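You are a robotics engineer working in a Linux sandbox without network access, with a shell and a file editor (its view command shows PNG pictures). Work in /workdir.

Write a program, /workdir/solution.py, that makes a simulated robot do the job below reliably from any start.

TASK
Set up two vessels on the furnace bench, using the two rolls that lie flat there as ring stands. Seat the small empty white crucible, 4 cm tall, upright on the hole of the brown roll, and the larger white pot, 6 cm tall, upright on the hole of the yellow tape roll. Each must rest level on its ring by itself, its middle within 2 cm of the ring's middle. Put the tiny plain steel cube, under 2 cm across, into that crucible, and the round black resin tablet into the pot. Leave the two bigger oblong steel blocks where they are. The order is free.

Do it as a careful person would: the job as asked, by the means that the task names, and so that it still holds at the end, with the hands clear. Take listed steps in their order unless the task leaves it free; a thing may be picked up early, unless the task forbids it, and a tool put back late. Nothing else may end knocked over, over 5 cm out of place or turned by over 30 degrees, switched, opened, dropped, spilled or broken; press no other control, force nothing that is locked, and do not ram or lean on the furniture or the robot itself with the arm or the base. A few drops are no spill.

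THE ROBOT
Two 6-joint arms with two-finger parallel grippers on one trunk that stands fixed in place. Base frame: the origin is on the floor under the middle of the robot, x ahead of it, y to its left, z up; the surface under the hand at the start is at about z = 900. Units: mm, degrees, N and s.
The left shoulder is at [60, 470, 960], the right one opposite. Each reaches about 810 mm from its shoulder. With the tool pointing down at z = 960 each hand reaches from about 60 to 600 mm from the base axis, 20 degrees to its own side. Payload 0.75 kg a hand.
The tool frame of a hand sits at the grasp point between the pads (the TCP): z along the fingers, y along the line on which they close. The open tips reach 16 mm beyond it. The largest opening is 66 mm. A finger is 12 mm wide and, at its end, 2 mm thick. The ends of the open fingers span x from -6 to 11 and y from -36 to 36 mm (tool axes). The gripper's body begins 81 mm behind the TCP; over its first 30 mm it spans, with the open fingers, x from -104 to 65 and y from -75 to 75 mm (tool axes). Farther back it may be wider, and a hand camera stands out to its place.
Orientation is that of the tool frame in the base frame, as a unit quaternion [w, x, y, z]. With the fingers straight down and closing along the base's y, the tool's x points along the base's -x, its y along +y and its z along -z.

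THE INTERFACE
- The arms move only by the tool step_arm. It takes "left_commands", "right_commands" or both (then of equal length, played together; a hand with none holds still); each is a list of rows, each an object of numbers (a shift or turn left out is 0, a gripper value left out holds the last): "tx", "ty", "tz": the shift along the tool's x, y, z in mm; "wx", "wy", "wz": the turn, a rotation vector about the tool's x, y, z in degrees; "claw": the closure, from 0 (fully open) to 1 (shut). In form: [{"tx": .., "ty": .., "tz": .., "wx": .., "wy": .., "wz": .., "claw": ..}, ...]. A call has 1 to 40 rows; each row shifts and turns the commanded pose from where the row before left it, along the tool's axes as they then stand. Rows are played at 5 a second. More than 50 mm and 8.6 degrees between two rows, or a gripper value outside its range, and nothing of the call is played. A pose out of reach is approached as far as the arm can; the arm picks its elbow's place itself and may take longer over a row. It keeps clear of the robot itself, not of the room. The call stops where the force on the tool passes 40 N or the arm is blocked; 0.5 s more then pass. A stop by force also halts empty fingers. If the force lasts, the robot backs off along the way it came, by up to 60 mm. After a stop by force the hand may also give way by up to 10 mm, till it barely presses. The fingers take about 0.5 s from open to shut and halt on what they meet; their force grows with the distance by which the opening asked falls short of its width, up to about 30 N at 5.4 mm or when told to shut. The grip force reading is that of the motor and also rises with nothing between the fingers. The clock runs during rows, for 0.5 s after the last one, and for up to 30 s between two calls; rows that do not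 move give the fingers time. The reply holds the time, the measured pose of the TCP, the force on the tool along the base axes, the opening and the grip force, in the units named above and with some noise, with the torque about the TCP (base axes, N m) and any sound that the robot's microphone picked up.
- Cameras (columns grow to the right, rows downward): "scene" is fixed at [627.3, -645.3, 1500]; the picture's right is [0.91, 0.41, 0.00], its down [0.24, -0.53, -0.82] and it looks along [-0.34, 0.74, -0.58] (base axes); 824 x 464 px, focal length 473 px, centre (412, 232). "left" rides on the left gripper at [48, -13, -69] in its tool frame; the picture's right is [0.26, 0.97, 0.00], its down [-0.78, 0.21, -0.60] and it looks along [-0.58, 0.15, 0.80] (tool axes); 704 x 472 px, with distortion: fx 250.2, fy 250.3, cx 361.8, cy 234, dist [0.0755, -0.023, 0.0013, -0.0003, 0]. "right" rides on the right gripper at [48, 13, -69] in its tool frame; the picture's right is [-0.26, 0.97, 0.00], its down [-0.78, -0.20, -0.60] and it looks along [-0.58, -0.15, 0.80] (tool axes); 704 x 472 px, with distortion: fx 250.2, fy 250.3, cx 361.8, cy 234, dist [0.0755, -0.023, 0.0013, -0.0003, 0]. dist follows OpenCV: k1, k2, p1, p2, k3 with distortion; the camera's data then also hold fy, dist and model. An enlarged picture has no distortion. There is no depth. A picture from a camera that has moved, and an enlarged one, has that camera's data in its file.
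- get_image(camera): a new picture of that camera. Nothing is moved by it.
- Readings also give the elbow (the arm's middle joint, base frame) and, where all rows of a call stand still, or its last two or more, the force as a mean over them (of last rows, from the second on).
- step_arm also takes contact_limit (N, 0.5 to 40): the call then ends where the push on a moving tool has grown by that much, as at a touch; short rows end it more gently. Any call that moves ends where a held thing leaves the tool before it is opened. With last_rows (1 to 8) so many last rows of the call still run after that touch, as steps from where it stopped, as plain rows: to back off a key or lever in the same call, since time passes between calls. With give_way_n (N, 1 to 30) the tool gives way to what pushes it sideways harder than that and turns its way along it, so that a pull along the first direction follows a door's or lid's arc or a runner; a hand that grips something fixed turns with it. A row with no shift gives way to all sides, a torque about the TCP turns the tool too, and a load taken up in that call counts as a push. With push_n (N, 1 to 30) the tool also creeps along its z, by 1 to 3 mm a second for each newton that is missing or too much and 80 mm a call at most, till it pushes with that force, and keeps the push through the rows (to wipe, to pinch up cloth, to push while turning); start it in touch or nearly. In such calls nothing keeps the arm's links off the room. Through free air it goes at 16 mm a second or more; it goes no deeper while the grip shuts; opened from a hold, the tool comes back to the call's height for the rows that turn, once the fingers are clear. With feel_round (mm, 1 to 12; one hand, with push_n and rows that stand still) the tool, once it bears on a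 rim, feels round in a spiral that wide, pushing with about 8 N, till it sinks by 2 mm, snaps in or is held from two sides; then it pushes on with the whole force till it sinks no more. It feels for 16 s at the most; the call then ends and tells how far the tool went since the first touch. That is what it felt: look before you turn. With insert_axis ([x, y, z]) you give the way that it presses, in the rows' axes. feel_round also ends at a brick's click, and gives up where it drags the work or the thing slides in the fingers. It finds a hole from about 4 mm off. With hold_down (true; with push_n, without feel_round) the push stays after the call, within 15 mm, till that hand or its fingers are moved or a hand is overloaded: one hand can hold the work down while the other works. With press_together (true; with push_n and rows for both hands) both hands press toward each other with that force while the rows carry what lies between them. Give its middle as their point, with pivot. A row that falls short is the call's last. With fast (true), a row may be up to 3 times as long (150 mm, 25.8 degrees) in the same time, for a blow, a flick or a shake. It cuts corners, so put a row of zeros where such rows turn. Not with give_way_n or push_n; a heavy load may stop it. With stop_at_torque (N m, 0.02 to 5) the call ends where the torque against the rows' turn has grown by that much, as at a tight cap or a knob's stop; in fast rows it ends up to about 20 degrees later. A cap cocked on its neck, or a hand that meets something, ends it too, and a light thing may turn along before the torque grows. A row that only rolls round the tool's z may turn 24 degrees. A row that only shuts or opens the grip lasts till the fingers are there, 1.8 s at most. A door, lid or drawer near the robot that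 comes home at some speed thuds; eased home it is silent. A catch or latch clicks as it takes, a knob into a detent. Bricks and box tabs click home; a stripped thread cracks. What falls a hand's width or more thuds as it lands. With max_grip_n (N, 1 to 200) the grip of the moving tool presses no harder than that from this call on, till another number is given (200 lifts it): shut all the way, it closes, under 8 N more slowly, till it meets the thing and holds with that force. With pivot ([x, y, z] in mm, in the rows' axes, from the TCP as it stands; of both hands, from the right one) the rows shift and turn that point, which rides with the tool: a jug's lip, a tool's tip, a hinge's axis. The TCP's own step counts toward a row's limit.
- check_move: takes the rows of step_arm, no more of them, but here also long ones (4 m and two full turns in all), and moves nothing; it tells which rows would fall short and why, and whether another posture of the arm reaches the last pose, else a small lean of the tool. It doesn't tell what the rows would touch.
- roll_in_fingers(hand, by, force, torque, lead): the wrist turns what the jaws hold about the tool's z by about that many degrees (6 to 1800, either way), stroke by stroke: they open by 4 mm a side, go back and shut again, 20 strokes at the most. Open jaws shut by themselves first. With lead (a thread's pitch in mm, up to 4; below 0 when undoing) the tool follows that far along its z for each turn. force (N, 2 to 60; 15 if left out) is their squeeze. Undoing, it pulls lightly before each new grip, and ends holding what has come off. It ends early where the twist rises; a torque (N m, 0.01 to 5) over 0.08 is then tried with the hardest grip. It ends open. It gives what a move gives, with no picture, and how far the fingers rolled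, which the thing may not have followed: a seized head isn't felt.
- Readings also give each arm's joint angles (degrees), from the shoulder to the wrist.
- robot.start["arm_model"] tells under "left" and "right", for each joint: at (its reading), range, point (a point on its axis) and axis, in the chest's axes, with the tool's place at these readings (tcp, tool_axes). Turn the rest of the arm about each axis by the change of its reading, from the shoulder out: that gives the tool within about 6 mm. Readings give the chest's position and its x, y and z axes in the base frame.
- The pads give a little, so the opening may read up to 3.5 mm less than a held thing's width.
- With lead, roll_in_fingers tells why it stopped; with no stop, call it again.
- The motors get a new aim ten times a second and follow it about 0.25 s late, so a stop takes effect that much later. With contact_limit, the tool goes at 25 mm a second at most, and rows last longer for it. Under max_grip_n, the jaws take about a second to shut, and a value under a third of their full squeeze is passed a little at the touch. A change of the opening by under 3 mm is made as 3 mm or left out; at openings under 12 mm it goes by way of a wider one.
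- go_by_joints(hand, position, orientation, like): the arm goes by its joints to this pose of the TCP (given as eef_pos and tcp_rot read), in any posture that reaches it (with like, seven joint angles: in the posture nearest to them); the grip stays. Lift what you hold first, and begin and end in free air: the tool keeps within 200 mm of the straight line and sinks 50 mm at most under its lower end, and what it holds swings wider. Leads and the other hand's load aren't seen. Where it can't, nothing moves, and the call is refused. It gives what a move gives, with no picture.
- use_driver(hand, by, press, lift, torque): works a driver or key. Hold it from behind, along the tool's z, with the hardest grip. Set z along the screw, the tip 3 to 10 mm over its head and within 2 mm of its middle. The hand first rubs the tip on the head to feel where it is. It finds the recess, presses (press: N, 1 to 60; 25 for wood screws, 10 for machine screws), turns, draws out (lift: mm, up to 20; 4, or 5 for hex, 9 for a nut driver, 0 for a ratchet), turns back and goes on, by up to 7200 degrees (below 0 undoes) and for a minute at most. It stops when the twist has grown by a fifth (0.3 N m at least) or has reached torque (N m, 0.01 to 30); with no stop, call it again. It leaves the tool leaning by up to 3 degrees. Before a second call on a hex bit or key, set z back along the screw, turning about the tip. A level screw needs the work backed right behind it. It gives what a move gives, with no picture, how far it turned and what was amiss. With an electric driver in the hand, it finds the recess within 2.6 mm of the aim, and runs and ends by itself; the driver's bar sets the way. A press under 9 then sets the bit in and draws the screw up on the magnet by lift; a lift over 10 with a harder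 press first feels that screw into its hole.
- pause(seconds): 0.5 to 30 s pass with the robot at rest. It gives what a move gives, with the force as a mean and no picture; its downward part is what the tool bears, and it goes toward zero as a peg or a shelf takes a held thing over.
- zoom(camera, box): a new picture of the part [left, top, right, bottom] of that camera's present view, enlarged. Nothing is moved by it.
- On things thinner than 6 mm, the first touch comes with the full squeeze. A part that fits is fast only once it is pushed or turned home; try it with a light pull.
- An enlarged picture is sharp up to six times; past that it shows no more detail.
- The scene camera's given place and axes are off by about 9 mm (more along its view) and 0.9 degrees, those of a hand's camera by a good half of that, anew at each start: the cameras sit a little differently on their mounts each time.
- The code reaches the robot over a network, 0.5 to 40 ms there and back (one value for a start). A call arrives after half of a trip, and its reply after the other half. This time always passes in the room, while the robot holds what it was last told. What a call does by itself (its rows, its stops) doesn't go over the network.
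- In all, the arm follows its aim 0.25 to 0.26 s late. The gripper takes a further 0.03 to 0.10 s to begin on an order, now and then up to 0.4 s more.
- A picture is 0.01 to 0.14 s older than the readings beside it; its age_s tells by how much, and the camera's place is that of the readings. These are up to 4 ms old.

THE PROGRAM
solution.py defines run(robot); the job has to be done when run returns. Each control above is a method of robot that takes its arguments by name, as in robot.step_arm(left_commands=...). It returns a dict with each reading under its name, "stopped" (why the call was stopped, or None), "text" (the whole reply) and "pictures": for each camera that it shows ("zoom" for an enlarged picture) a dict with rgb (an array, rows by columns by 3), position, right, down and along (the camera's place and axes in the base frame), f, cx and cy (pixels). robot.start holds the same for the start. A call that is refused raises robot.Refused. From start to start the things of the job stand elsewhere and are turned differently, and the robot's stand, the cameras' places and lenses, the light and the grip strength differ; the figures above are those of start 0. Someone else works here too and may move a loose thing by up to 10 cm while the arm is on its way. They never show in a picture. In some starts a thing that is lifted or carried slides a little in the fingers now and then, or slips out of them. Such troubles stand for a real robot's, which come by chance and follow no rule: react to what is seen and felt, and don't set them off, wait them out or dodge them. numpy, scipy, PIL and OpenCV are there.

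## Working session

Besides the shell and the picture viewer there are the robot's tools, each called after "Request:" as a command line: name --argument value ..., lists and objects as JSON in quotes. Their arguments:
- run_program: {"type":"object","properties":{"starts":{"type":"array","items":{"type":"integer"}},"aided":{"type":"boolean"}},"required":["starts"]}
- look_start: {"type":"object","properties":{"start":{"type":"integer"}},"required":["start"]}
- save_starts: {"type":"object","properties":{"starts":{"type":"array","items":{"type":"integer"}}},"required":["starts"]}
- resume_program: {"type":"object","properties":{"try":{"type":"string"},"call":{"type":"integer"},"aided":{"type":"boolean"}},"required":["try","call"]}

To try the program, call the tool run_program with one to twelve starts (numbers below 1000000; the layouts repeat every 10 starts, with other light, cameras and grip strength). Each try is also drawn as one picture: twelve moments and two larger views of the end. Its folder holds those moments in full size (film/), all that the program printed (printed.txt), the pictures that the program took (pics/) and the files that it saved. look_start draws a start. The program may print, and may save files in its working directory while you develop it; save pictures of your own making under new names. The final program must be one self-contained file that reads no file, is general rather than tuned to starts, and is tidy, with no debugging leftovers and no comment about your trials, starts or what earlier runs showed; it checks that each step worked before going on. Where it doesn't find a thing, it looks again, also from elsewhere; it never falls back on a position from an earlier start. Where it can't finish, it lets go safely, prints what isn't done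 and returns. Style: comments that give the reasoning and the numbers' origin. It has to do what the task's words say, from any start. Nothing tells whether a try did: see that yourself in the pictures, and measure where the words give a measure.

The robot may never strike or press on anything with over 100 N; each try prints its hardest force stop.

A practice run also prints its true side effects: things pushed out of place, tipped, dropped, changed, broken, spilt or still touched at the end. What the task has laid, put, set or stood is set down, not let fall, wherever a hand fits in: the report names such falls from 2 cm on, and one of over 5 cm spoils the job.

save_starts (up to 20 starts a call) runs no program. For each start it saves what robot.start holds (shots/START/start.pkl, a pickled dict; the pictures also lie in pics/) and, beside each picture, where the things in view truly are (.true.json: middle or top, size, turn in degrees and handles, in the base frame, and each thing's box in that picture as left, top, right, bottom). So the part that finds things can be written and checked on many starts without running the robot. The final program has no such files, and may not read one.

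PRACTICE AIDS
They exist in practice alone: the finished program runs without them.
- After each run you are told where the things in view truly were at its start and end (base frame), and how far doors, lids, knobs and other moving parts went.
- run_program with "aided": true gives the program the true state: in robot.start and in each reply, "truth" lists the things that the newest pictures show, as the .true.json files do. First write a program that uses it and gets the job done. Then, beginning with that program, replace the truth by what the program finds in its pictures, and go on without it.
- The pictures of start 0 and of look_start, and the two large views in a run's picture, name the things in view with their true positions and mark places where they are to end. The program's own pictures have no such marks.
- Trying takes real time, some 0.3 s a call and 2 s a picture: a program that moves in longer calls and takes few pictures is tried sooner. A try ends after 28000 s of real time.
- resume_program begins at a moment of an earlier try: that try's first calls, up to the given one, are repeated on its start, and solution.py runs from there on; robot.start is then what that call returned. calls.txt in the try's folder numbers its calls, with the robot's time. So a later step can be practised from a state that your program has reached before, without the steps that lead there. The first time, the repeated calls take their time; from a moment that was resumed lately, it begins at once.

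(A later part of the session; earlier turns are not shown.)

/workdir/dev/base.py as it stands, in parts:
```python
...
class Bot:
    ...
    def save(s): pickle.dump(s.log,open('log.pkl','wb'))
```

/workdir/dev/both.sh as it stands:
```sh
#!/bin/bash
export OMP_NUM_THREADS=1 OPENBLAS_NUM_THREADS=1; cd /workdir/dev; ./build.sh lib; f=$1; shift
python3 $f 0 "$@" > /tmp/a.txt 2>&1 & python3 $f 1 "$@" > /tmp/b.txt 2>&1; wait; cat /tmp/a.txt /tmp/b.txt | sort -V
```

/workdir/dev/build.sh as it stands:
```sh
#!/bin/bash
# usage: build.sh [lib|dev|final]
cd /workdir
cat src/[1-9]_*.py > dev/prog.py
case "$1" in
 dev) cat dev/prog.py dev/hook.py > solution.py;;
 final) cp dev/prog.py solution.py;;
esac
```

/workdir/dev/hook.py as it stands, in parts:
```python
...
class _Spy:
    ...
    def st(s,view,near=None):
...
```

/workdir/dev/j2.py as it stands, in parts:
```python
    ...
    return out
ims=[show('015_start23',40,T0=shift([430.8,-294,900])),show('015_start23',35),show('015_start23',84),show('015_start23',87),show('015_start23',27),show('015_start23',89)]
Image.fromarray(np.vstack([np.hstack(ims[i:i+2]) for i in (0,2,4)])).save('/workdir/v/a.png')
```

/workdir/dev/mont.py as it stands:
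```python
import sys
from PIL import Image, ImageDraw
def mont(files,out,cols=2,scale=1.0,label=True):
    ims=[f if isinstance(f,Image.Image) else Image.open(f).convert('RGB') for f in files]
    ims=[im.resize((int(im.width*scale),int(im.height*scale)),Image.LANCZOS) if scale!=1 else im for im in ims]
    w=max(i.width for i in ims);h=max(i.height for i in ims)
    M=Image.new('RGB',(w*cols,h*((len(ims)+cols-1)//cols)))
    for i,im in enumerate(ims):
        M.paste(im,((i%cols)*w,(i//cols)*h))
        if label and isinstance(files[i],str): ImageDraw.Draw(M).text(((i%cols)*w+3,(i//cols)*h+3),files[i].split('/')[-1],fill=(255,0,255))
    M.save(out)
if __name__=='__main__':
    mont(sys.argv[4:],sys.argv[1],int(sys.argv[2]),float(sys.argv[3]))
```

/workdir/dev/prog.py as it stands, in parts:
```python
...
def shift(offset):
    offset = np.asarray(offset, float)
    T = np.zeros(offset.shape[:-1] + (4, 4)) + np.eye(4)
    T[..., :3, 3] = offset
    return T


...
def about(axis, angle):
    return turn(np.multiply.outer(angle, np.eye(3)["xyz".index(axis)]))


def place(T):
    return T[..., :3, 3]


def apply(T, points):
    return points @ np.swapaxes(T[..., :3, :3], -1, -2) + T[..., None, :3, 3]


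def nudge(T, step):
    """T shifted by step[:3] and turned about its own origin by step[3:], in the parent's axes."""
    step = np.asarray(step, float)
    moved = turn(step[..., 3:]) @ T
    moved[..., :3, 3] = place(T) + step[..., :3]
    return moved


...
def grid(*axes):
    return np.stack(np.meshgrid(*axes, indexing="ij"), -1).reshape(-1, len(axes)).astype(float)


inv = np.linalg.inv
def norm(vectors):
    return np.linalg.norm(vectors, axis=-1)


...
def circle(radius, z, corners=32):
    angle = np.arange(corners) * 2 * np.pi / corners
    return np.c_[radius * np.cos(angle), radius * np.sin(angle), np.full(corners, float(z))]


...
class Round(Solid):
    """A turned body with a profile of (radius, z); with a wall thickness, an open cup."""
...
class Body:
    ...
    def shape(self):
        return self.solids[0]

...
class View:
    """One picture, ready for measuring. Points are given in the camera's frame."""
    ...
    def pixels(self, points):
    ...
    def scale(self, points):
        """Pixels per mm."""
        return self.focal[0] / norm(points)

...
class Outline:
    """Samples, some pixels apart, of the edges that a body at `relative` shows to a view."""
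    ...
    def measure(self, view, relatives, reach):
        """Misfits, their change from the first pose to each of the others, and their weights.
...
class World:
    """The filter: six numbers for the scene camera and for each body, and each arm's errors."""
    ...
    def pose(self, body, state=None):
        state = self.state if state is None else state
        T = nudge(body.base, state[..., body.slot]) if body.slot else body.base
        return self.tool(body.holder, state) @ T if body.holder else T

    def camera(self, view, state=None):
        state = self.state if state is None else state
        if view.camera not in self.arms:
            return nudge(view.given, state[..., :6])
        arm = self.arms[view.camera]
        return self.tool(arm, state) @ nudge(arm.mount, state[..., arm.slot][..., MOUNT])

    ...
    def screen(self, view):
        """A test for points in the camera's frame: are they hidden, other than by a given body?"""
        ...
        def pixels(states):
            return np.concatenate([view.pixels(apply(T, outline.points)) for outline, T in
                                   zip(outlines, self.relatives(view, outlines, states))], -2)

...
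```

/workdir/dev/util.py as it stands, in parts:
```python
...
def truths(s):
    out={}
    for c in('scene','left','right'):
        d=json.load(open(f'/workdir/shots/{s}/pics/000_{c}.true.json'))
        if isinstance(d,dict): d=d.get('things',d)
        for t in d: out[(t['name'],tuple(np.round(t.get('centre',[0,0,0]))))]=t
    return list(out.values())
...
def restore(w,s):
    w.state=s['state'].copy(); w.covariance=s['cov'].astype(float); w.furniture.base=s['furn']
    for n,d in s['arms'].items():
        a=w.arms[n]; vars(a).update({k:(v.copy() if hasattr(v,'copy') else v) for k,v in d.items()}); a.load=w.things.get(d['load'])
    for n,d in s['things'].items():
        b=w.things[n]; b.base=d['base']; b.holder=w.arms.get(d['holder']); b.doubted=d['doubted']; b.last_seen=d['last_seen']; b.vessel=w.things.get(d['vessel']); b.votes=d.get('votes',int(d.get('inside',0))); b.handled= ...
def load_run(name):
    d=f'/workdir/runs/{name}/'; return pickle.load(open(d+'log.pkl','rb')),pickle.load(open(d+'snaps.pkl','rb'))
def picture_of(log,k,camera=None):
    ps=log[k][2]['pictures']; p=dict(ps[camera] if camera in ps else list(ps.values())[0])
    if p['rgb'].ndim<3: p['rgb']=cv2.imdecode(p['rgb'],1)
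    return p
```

View /workdir/v/a.png

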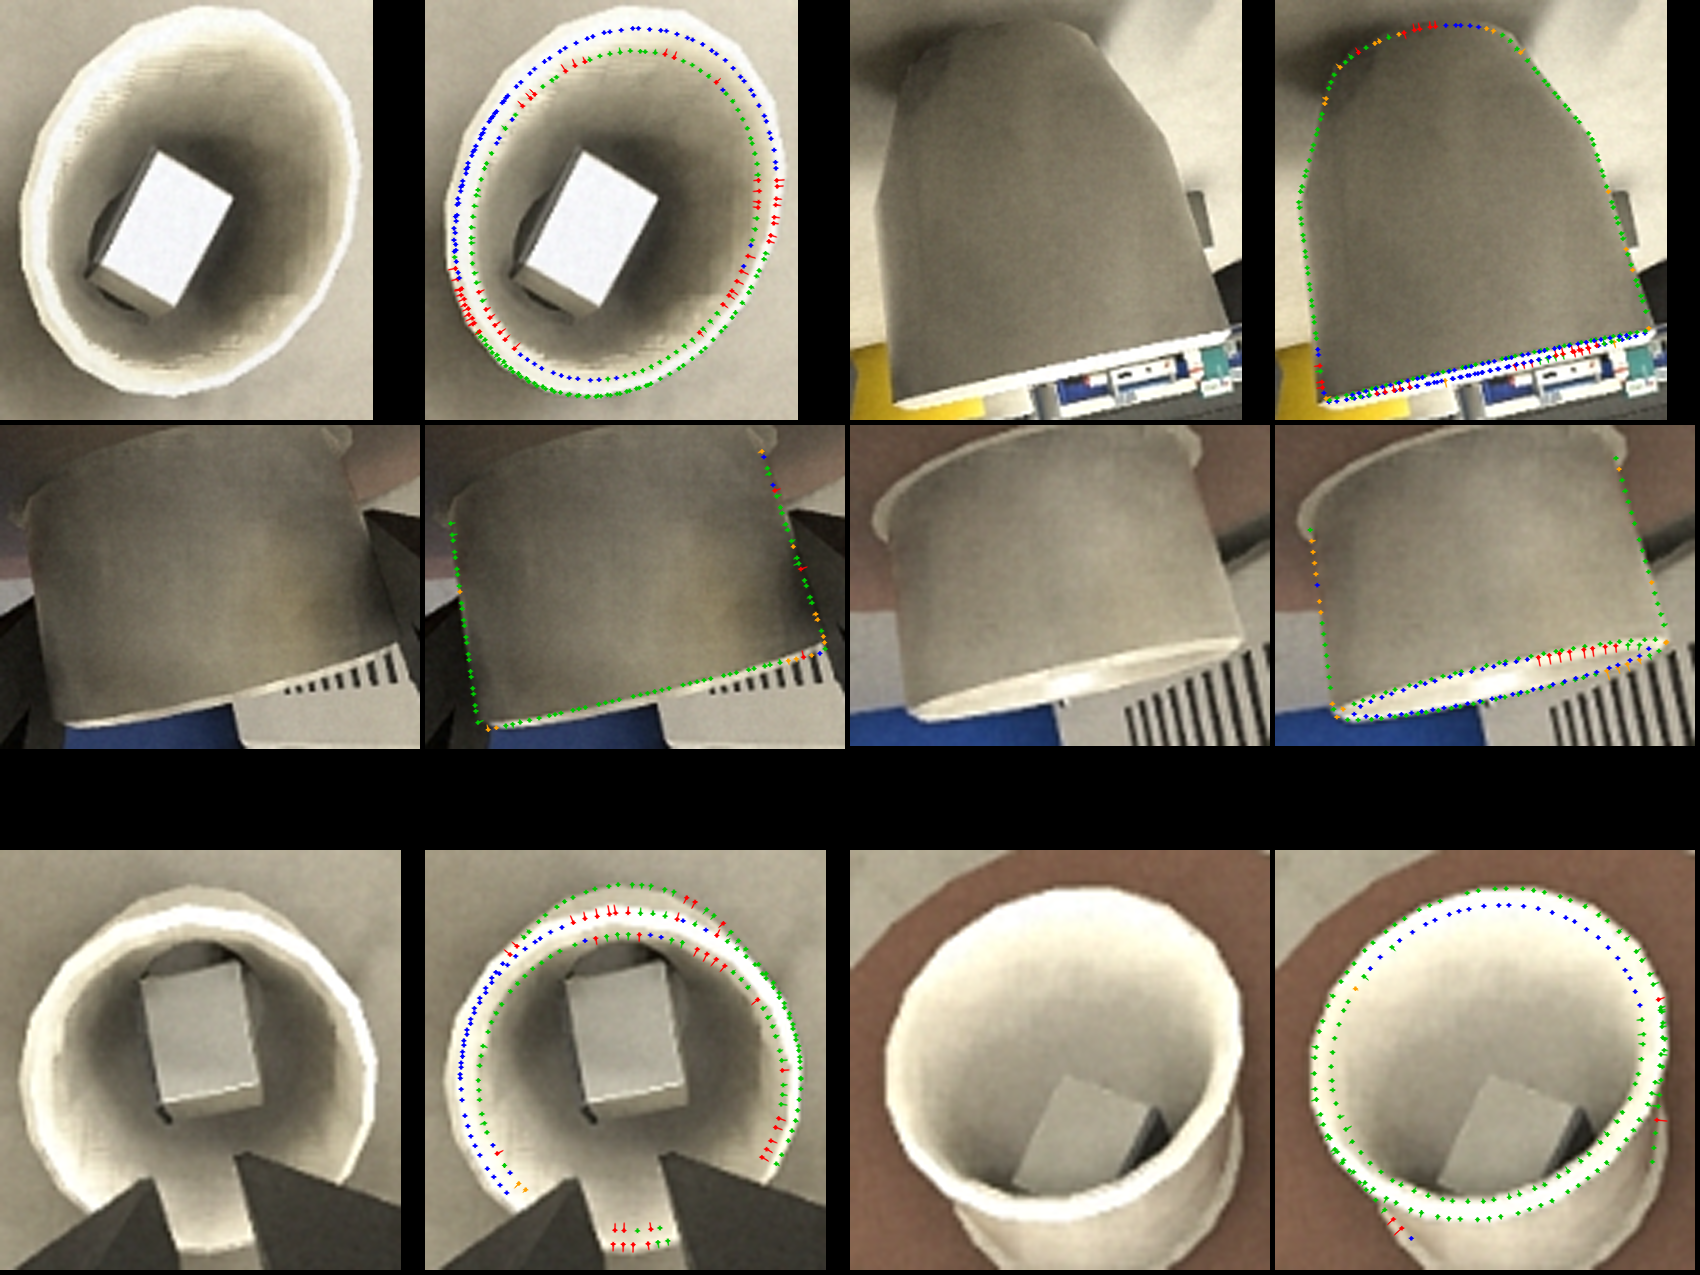

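```bash
cd /workdir/dev; python3 - <<'E'
from util import *
for s in range(0,20):
    for t in truths(s):
        if t['name'] in('crucible',): print(s,{k:v for k,v in t.items() if k not in('box','name')})
for t in truths(0): print({k:v for k,v in t.items() if k not in('box',)})
E
```

```text
0 {'centre': [427.0, -158.0, 920.0], 'size': [46.0, 46.0, 40.0], 'yaw': 56.0, 'tilt': 0, 'foot_top_z': [900.0, 940.0]}
1 {'centre': [277.0, -429.0, 920.0], 'size': [46.0, 46.0, 40.0], 'yaw': -3.0, 'tilt': 0, 'foot_top_z': [900.0, 940.0]}
2 {'centre': [571.0, -327.0, 920.0], 'size': [46.0, 46.0, 40.0], 'yaw': -76.0, 'tilt': 0, 'foot_top_z': [900.0, 940.0]}
3 {'centre': [429.0, -288.0, 920.0], 'size': [46.0, 46.0, 40.0], 'yaw': 62.0, 'tilt': 0, 'foot_top_z': [900.0, 940.0]}
4 {'centre': [367.0, -331.0, 920.0], 'size': [46.0, 46.0, 40.0], 'yaw': 77.0, 'tilt': 0, 'foot_top_z': [900.0, 940.0]}
5 {'centre': [465.0, -211.0, 920.0], 'size': [46.0, 46.0, 40.0], 'yaw': -30.0, 'tilt': 0, 'foot_top_z': [900.0, 940.0]}
6 {'centre': [480.0, -248.0, 920.0], 'size': [46.0, 46.0, 40.0], 'yaw': -14.0, 'tilt': 0, 'foot_top_z': [900.0, 940.0]}
7 {'centre': [351.0, -197.0, 920.0], 'size': [46.0, 46.0, 40.0], 'yaw': 15.0, 'tilt': 0, 'foot_top_z': [900.0, 940.0]}
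8 {'centre': [503.0, -239.0, 920.0], 'size': [46.0, 46.0, 40.0], 'yaw': -175.0, 'tilt': 0, 'foot_top_z': [900.0, 940.0]}
9 {'centre': [381.0, -507.0, 920.0], 'size': [46.0, 46.0, 40.0], 'yaw': 26.0, 'tilt': 0, 'foot_top_z': [900.0, 940.0]}
10 {'centre': [427.0, -158.0, 920.0], 'size': [46.0, 46.0, 40.0], 'yaw': 56.0, 'tilt': 0, 'foot_top_z': [900.0, 940.0]}
11 {'centre': [277.0, -429.0, 920.0], 'size': [46.0, 46.0, 40.0], 'yaw': -3.0, 'tilt': 0, 'foot_top_z': [900.0, 940.0]}
12 {'centre': [571.0, -327.0, 920.0], 'size': [46.0, 46.0, 40.0], 'yaw': -76.0, 'tilt': 0, 'foot_top_z': [900.0, 940.0]}
13 {'centre': [429.0, -288.0, 920.0], 'size': [46.0, 46.0, 40.0], 'yaw': 62.0, 'tilt': 0, 'foot_top_z': [900.0, 940.0]}
14 {'centre': [367.0, -331.0, 920.0], 'size': [46.0, 46.0, 40.0], 'yaw': 77.0, 'tilt': 0, 'foot_top_z': [900.0, 940.0]}
15 {'centre': [465.0, -211.0, 920.0], 'size': [46.0, 46.0, 40.0], 'yaw': -30.0, 'tilt': 0, 'foot_top_z': [900.0, 940.0]}
16 {'centre': [480.0, -248.0, 920.0], 'size': [46.0, 46.0, 40.0], 'yaw': -14.0, 'tilt': 0, 'foot_top_z': [900.0, 940.0]}
17 {'centre': [351.0, -197.0, 920.0], 'size': [46.0, 46.0, 40.0], 'yaw': 15.0, 'tilt': 0, 'foot_top_z': [900.0, 940.0]}
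18 {'centre': [503.0, -239.0, 920.0], 'size': [46.0, 46.0, 40.0], 'yaw': -175.0, 'tilt': 0, 'foot_top_z': [900.0, 940.0]}
19 {'centre': [381.0, -507.0, 920.0], 'size': [46.0, 46.0, 40.0], 'yaw': 26.0, 'tilt': 0, 'foot_top_z': [900.0, 940.0]}
{'name': 'crucible', 'centre': [427.0, -158.0, 920.0], 'size': [46.0, 46.0, 40.0], 'yaw': 56.0, 'tilt': 0, 'foot_top_z': [900.0, 940.0]}
{'name': 'emery cloth roll', 'centre': [548.0, 8.0, 920.0], 'size': [100.0, 95.0, 40.0], 'yaw': 18.0, 'tilt': 0, 'foot_top_z': [900.0, 940.0]}
{'name': 'dosing pot', 'centre': [382.0, 197.0, 930.0], 'size': [64.0, 64.0, 60.0], 'yaw': 55.0, 'tilt': 0, 'foot_top_z': [900.0, 960.0]}
{'name': 'tape roll', 'centre': [305.0, 89.0, 925.0], 'size': [90.0, 86.0, 50.0], 'yaw': -178.0, 'tilt': 0, 'foot_top_z': [900.0, 950.0]}
{'name': 'steel section', 'centre': [456.0, -287.0, 907.0], 'size': [18.0, 16.0, 14.0], 'yaw': -49.0, 'tilt': 0, 'foot_top_z': [900.0, 914.0]}
{'name': 'resin tablet', 'centre': [419.0, -68.0, 911.0], 'size': [36.0, 36.0, 22.0], 'yaw': -46.0, 'tilt': 0, 'foot_top_z': [900.0, 922.0]}
{'name': 'steel test block', 'centre': [340.0, -159.0, 908.0], 'size': [40.0, 30.0, 16.0], 'yaw': -100.0, 'tilt': 0, 'foot_top_z': [900.0, 916.0]}
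{'name': 'steel test block', 'centre': [340.0, -9.0, 908.0], 'size': [40.0, 30.0, 16.0], 'yaw': -80.0, 'tilt': 0, 'foot_top_z': [900.0, 916.0]}
{'name': 'curing oven door', 'centre': [439.0, 383.0, 1207.0], 'handles': [[394.0, 215.0, 1207.0]], 'moves': 'turns', 'axis': [0.0, 0.0, -1.0], 'pivot': [430.0, 628.0, 1018.0], 'now': 0.0, 'shut_open': [0.0, 110.0]}
{'name': 'glued stud pair', 'centre': [320.0, 400.0, 938.0], 'size': [26.0, 26.0, 77.0], 'yaw': 90.0, 'tilt': 0, 'foot_top_z': [900.0, 977.0]}
{'name': 'quench furnace drop gate', 'centre': [638.0, -220.0, 1083.0], 'handles': [[510.0, -220.0, 1083.0]], 'moves': 'slides', 'axis': [-1.0, 0.0, 0.0], 'now': 0.0, 'shut_open': [0.0, 122.0]}
{'name': 'quench pot', 'centre': [635.0, -220.0, 968.0], 'size': [156.0, 156.0, 112.0], 'yaw': 90.0, 'tilt': 0, 'foot_top_z': [912.0, 1024.0]}
{'name': 'quench furnace lid', 'centre': [681.0, -220.0, 1166.0], 'handles': [[610.0, -220.0, 1212.0]], 'moves': 'turns', 'axis': [0.0, 1.0, 0.0], 'pivot': [782.0, -220.0, 1180.0], 'now': -0.0, 'shut_open': [0.0, 100.0]}
```

```bash
cd /workdir/dev; export OMP_NUM_THREADS=1 OPENBLAS_NUM_THREADS=1; cat > j3.py <<'E'
from util import *
import prog as P, glob, os
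from prog import *
ims=[]
for run in ['014_start0','014_start1','014_start3','014_start8','015_start20','015_start22','015_start23','015_start25','015_start27','015_start28']:
    log,snaps=load_run(run); w=World(log[0][2]); s=int(run.split('start')[1])%10
    t0=[t for t in truths(s) if t['name']=='crucible'][0]
    best=None
    for k,cam,pre,post,names in snaps:
        if cam=='scene' or 'crucible' not in names: continue
        restore(w,post); th=w.things['crucible']
        if th.handled or w.things['cube'].holder: continue
        p=picture_of(log,k,cam); view=View(cam,p); T=inv(w.camera(view))@w.pose(th); eye=place(inv(T))
        if eye[2]<90 or norm(eye)>200: continue
        sc=norm(eye[:2])/eye[2]
        if best is None or sc<best[0]: best=(sc,k,p,view,inv(w.camera(view))@shift(place(w.pose(th)))@about('z',t0['yaw']))
    if not best: continue
    sc,k,p,view,T=best
    g=grid(np.arange(-28,28,.14),np.arange(-28,28,.14),[40])[:,[1,0,2]]*[1,-1,1]
    px=view.pixels(apply(T,g)).reshape(400,400,2)
    im=cv2.remap(p['rgb'],np.float32(px),None,cv2.INTER_CUBIC)
    for r in (22.2,19.9): 
        for a in np.arange(0,360,6): cv2.circle(im,(int(200+r/.14*np.cos(np.radians(a))),int(200+r/.14*np.sin(np.radians(a)))),1,(255,0,0),-1)
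    cv2.putText(im,'%s %d %.2f'%(run,k,sc),(2,14),0,.5,(0,0,255)); ims.append(im)
while len(ims)%4: ims.append(0*ims[0])
Image.fromarray(np.vstack([np.hstack(ims[i:i+4]) for i in range(0,len(ims),4)])).save('/workdir/v/a.png')
E
python3 j3.py
```

```text
(no output)
```

View /workdir/v/a.png

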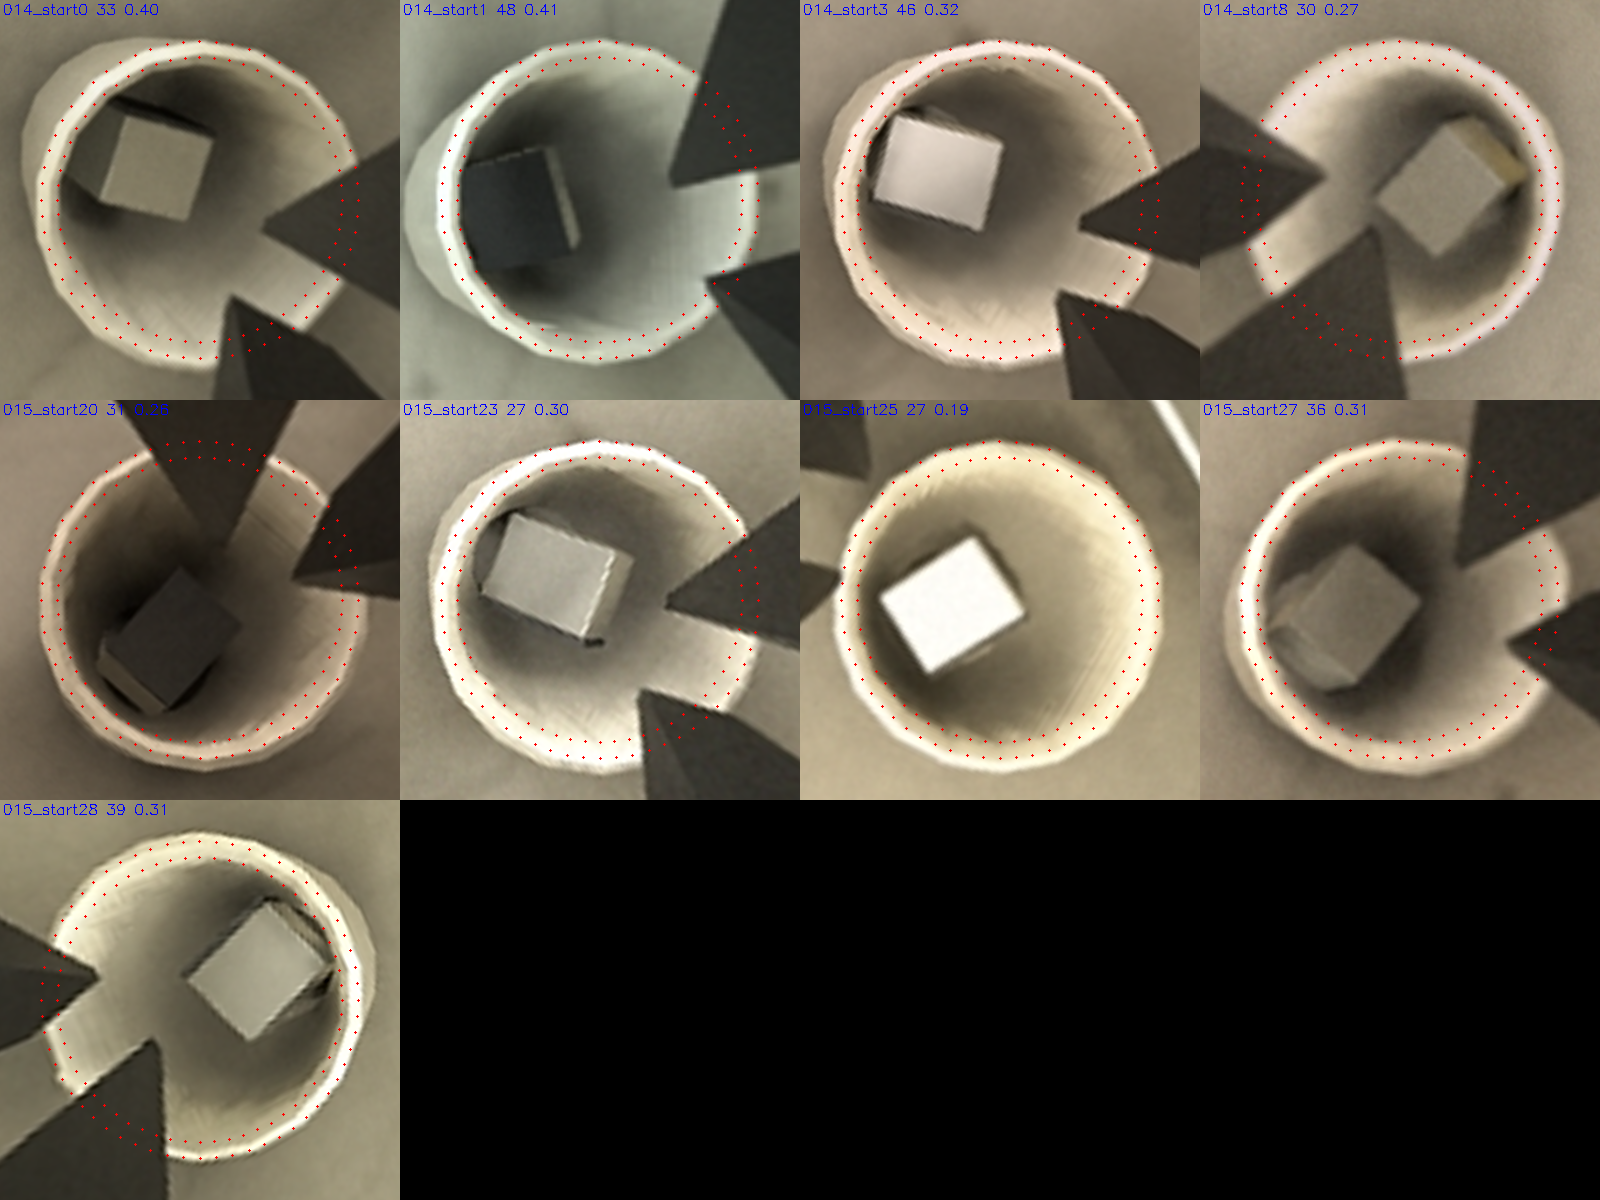

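```bash
cd /workdir/dev; export OMP_NUM_THREADS=1 OPENBLAS_NUM_THREADS=1; cat > j4.py <<'E'
from util import *
import prog as P, glob, os, sys
from prog import *
name=sys.argv[2]; part=int(sys.argv[1])
RUNS=['014_start0','014_start1','014_start3','014_start8','015_start20','015_start22','015_start23','015_start25','015_start27','015_start28']
D=[]
for run in RUNS:
    log,snaps=load_run(run); n=0
    for k,cam,pre,post,names in snaps:
        if name not in names: continue
        w=World.__new__(World) if 0 else (w0:=globals().get('W_'+run) or globals().setdefault('W_'+run,World(log[0][2])))
        restore(w,post); th=w.things[name]
        if th.base is None: continue
        view=View(cam,picture_of(log,k,cam)); T=inv(w.camera(view))@w.pose(th)
        if view.scale(place(T))<1.6: continue
        n+=1
        if n%2!=part: continue
        D.append((run,k,view,T,w.screen(view),th,w.pose(th),w.camera(view)))
print(len(D))
def fit(view,T,hid,th,solid,cam):
    th.solids=[solid]; x=np.zeros(5); S=np.array([2,2,1.5,1,1.]); W=cam@T
    mk=lambda x:inv(cam)@nudge(W,np.concatenate([x,np.zeros(x.shape[:-1]+(1,))],-1))
    o=Outline(view,th,T,hid)
    if len(o)<20: return None
    for reach in(6,4,3,2,2):
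        m,c,wt=o.measure(view,mk(x+np.vstack([np.zeros(5),.01*np.eye(5)])),reach); c=c/.01
        x=x+np.linalg.solve((c*wt)@c.T+np.diag(S**-2),c@(wt*m)-x/S**2)
    m,c,wt=o.measure(view,mk(x+np.vstack([np.zeros(5),.01*np.eye(5)])),2)
    return o.support,((wt>0)*np.exp(-(m/(.5+.15*o.scale))**2)).mean(),x
def model(p):
    if name=='crucible': return Round([(p[0],0),(p[1],p[2]),(p[3],p[4]),(p[5],40)],wall=2.5,rim=-1,marks=[(p[6],1)])
    if name=='pot': return Round([(p[0],0),(p[1],60)],wall=3,rim=-1,marks=[(p[2],1)])
def score(p):
    s=model(p); r=[fit(v,T,h,th,s,cam) for _,_,v,T,h,th,_,cam in D]; r=[a for a in r if a]
    return np.mean([a[1] for a in r]),np.mean([a[0] for a in r])
p=np.array({'crucible':[12.9,20.1,14,22.4,38.5,22.2,19.9],'pot':[27.75,32,29]}[name]); st={'crucible':[.4,.4,1,.4,1,.4,.4],'pot':[.4,.4,.4]}[name]
print(p,score(p))
if name=='crucible': p=np.array([13,20.3,14,22.7,38,22.8,20.3])
best=score(p); print(p,best)
for it in range(4):
    for i in range(len(p)):
        for sg in(1,-1):
            q=p.copy(); q[i]+=sg*st[i]/(1+it//2)
            if name=='crucible' and q[4]>=40: continue
            s=score(q)
            if s[0]>best[0]: best,p=s,q; break
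    print(it,p,best,flush=True)
E
time ./both.sh j4.py crucible
```

```text
0 [13.4 19.9 15.  22.7 38.  22.8 20.7] (np.float64(0.5407016667001363), np.float64(0.7243512040725723))
0 [13.4 19.9 15.  22.7 38.  22.8 20.7] (np.float64(0.5507367594752914), np.float64(0.7164652013384455))
1 [13.  19.9 15.  22.7 38.  22.8 20.7] (np.float64(0.5442115886574389), np.float64(0.7211708467514674))
1 [13.  19.9 15.  22.7 39.  22.8 20.7] (np.float64(0.5545360230096305), np.float64(0.7151565250435745))
2 [13.2 19.9 15.  22.7 39.  22.8 20.9] (np.float64(0.5563039090904808), np.float64(0.7040925444905453))
2 [13.  19.9 15.  22.7 38.  22.8 20.9] (np.float64(0.5454146716570084), np.float64(0.7079472516545549))
3 [13.2 19.9 15.  22.7 39.  22.8 20.9] (np.float64(0.5563039090904808), np.float64(0.7040925444905453))
3 [13.  19.9 15.  22.7 38.5 22.8 20.9] (np.float64(0.5459381254305017), np.float64(0.706731797148425))
94
99
[12.9 20.1 14.  22.4 38.5 22.2 19.9] (np.float64(0.477338340921518), np.float64(0.7029849007634728))
[12.9 20.1 14.  22.4 38.5 22.2 19.9] (np.float64(0.486259999426397), np.float64(0.7125368007685483))
[13.  20.3 14.  22.7 38.  22.8 20.3] (np.float64(0.4931097509491269), np.float64(0.7146735071515987))
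[13.  20.3 14.  22.7 38.  22.8 20.3] (np.float64(0.5013564612923155), np.float64(0.720066693801889))
real	1m10.665s
user	1m56.664s
sys	0m3.094s
```

```bash
cd /workdir/dev; export OMP_NUM_THREADS=1 OPENBLAS_NUM_THREADS=1; sed -i 's/p=np.array(\[13,20.3,14,22.7,38,22.8,20.3\])/p=np.array([13.1,19.9,15,21.5,28,22.8,20.8])/; s/for it in range(4)/for it in range(5)/; s/(1+it\/\/2)/(1+it)/' j4.py; ./both.sh j4.py crucible;  ./both.sh j4.py pot
```

```text
0 [13.1 19.9 15.  21.5 28.  22.8 20.8] (np.float64(0.5446048177431934), np.float64(0.7129790866367793))
0 [13.1 19.9 15.  21.5 29.  22.8 20.8] (np.float64(0.5559941545993038), np.float64(0.7090307173981497))
1 [13.1 19.9 15.  21.5 27.5 22.8 21. ] (np.float64(0.5450867519112045), np.float64(0.6995849396467103))
1 [13.1 19.9 15.  21.5 29.  22.8 20.8] (np.float64(0.5559941545993038), np.float64(0.7090307173981497))
2 [12.97 19.9  15.   21.5  29.   22.8  20.8 ] (np.float64(0.5572846025263656), np.float64(0.7102873340000159))
2 [13.1  19.9  15.   21.5  27.5  22.93 21.  ] (np.float64(0.5483789440763284), np.float64(0.7046999123953287))
3 [12.97 19.9  15.   21.5  29.   22.8  20.8 ] (np.float64(0.5572846025263656), np.float64(0.7102873340000159))
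3 [13.   19.9  15.   21.5  27.5  22.93 21.  ] (np.float64(0.5487329306991414), np.float64(0.7066588306853394))
4 [12.97 19.9  15.   21.5  29.   22.8  20.8 ] (np.float64(0.5572846025263656), np.float64(0.7102873340000159))
4 [13.   19.9  15.   21.5  27.5  22.93 21.  ] (np.float64(0.5487329306991414), np.float64(0.7066588306853394))
94
99
[12.9 20.1 14.  22.4 38.5 22.2 19.9] (np.float64(0.477338340921518), np.float64(0.7029849007634728))
[12.9 20.1 14.  22.4 38.5 22.2 19.9] (np.float64(0.486259999426397), np.float64(0.7125368007685483))
[13.1 19.9 15.  21.5 28.  22.8 20.8] (np.float64(0.555214151574135), np.float64(0.7090252497610934))
[13.1 19.9 15.  21.5 28.  22.8 20.8] (np.float64(0.5446048177431934), np.float64(0.7129790866367793))
0 [28.15 32.   28.6 ] (np.float64(0.6748078125566965), np.float64(0.8050440178852918))
0 [28.15 32.   29.  ] (np.float64(0.6451139137385342), np.float64(0.7517973366519679))
1 [27.95 31.8  28.6 ] (np.float64(0.6818466116511335), np.float64(0.7958064232756206))
1 [27.95 32.2  29.  ] (np.float64(0.6571005003333842), np.float64(0.7538523286873816))
2 [27.95 31.93 28.73] (np.float64(0.6911334943721115), np.float64(0.7971632268596183))
2 [28.08 32.2  29.  ] (np.float64(0.6573340692306889), np.float64(0.751921166135587))
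3 [27.95 32.03 28.83] (np.float64(0.6956099758478196), np.float64(0.7966155190902079))
3 [27.98 32.2  29.  ] (np.float64(0.6578720405148053), np.float64(0.7533484011885665))
4 [27.98 32.12 28.92] (np.float64(0.6609495228313779), np.float64(0.7549731198265572))
4 [28.03 32.03 28.83] (np.float64(0.6958208456327295), np.float64(0.7976073794709918))
69
73
[27.75 32.   29.  ] (np.float64(0.6418169426715014), np.float64(0.7481779376692546))
[27.75 32.   29.  ] (np.float64(0.6418169426715014), np.float64(0.7481779376692546))
[27.75 32.   29.  ] (np.float64(0.6677963729236579), np.float64(0.7889427991358328))
[27.75 32.   29.  ] (np.float64(0.6677963729236579), np.float64(0.7889427991358328))
```

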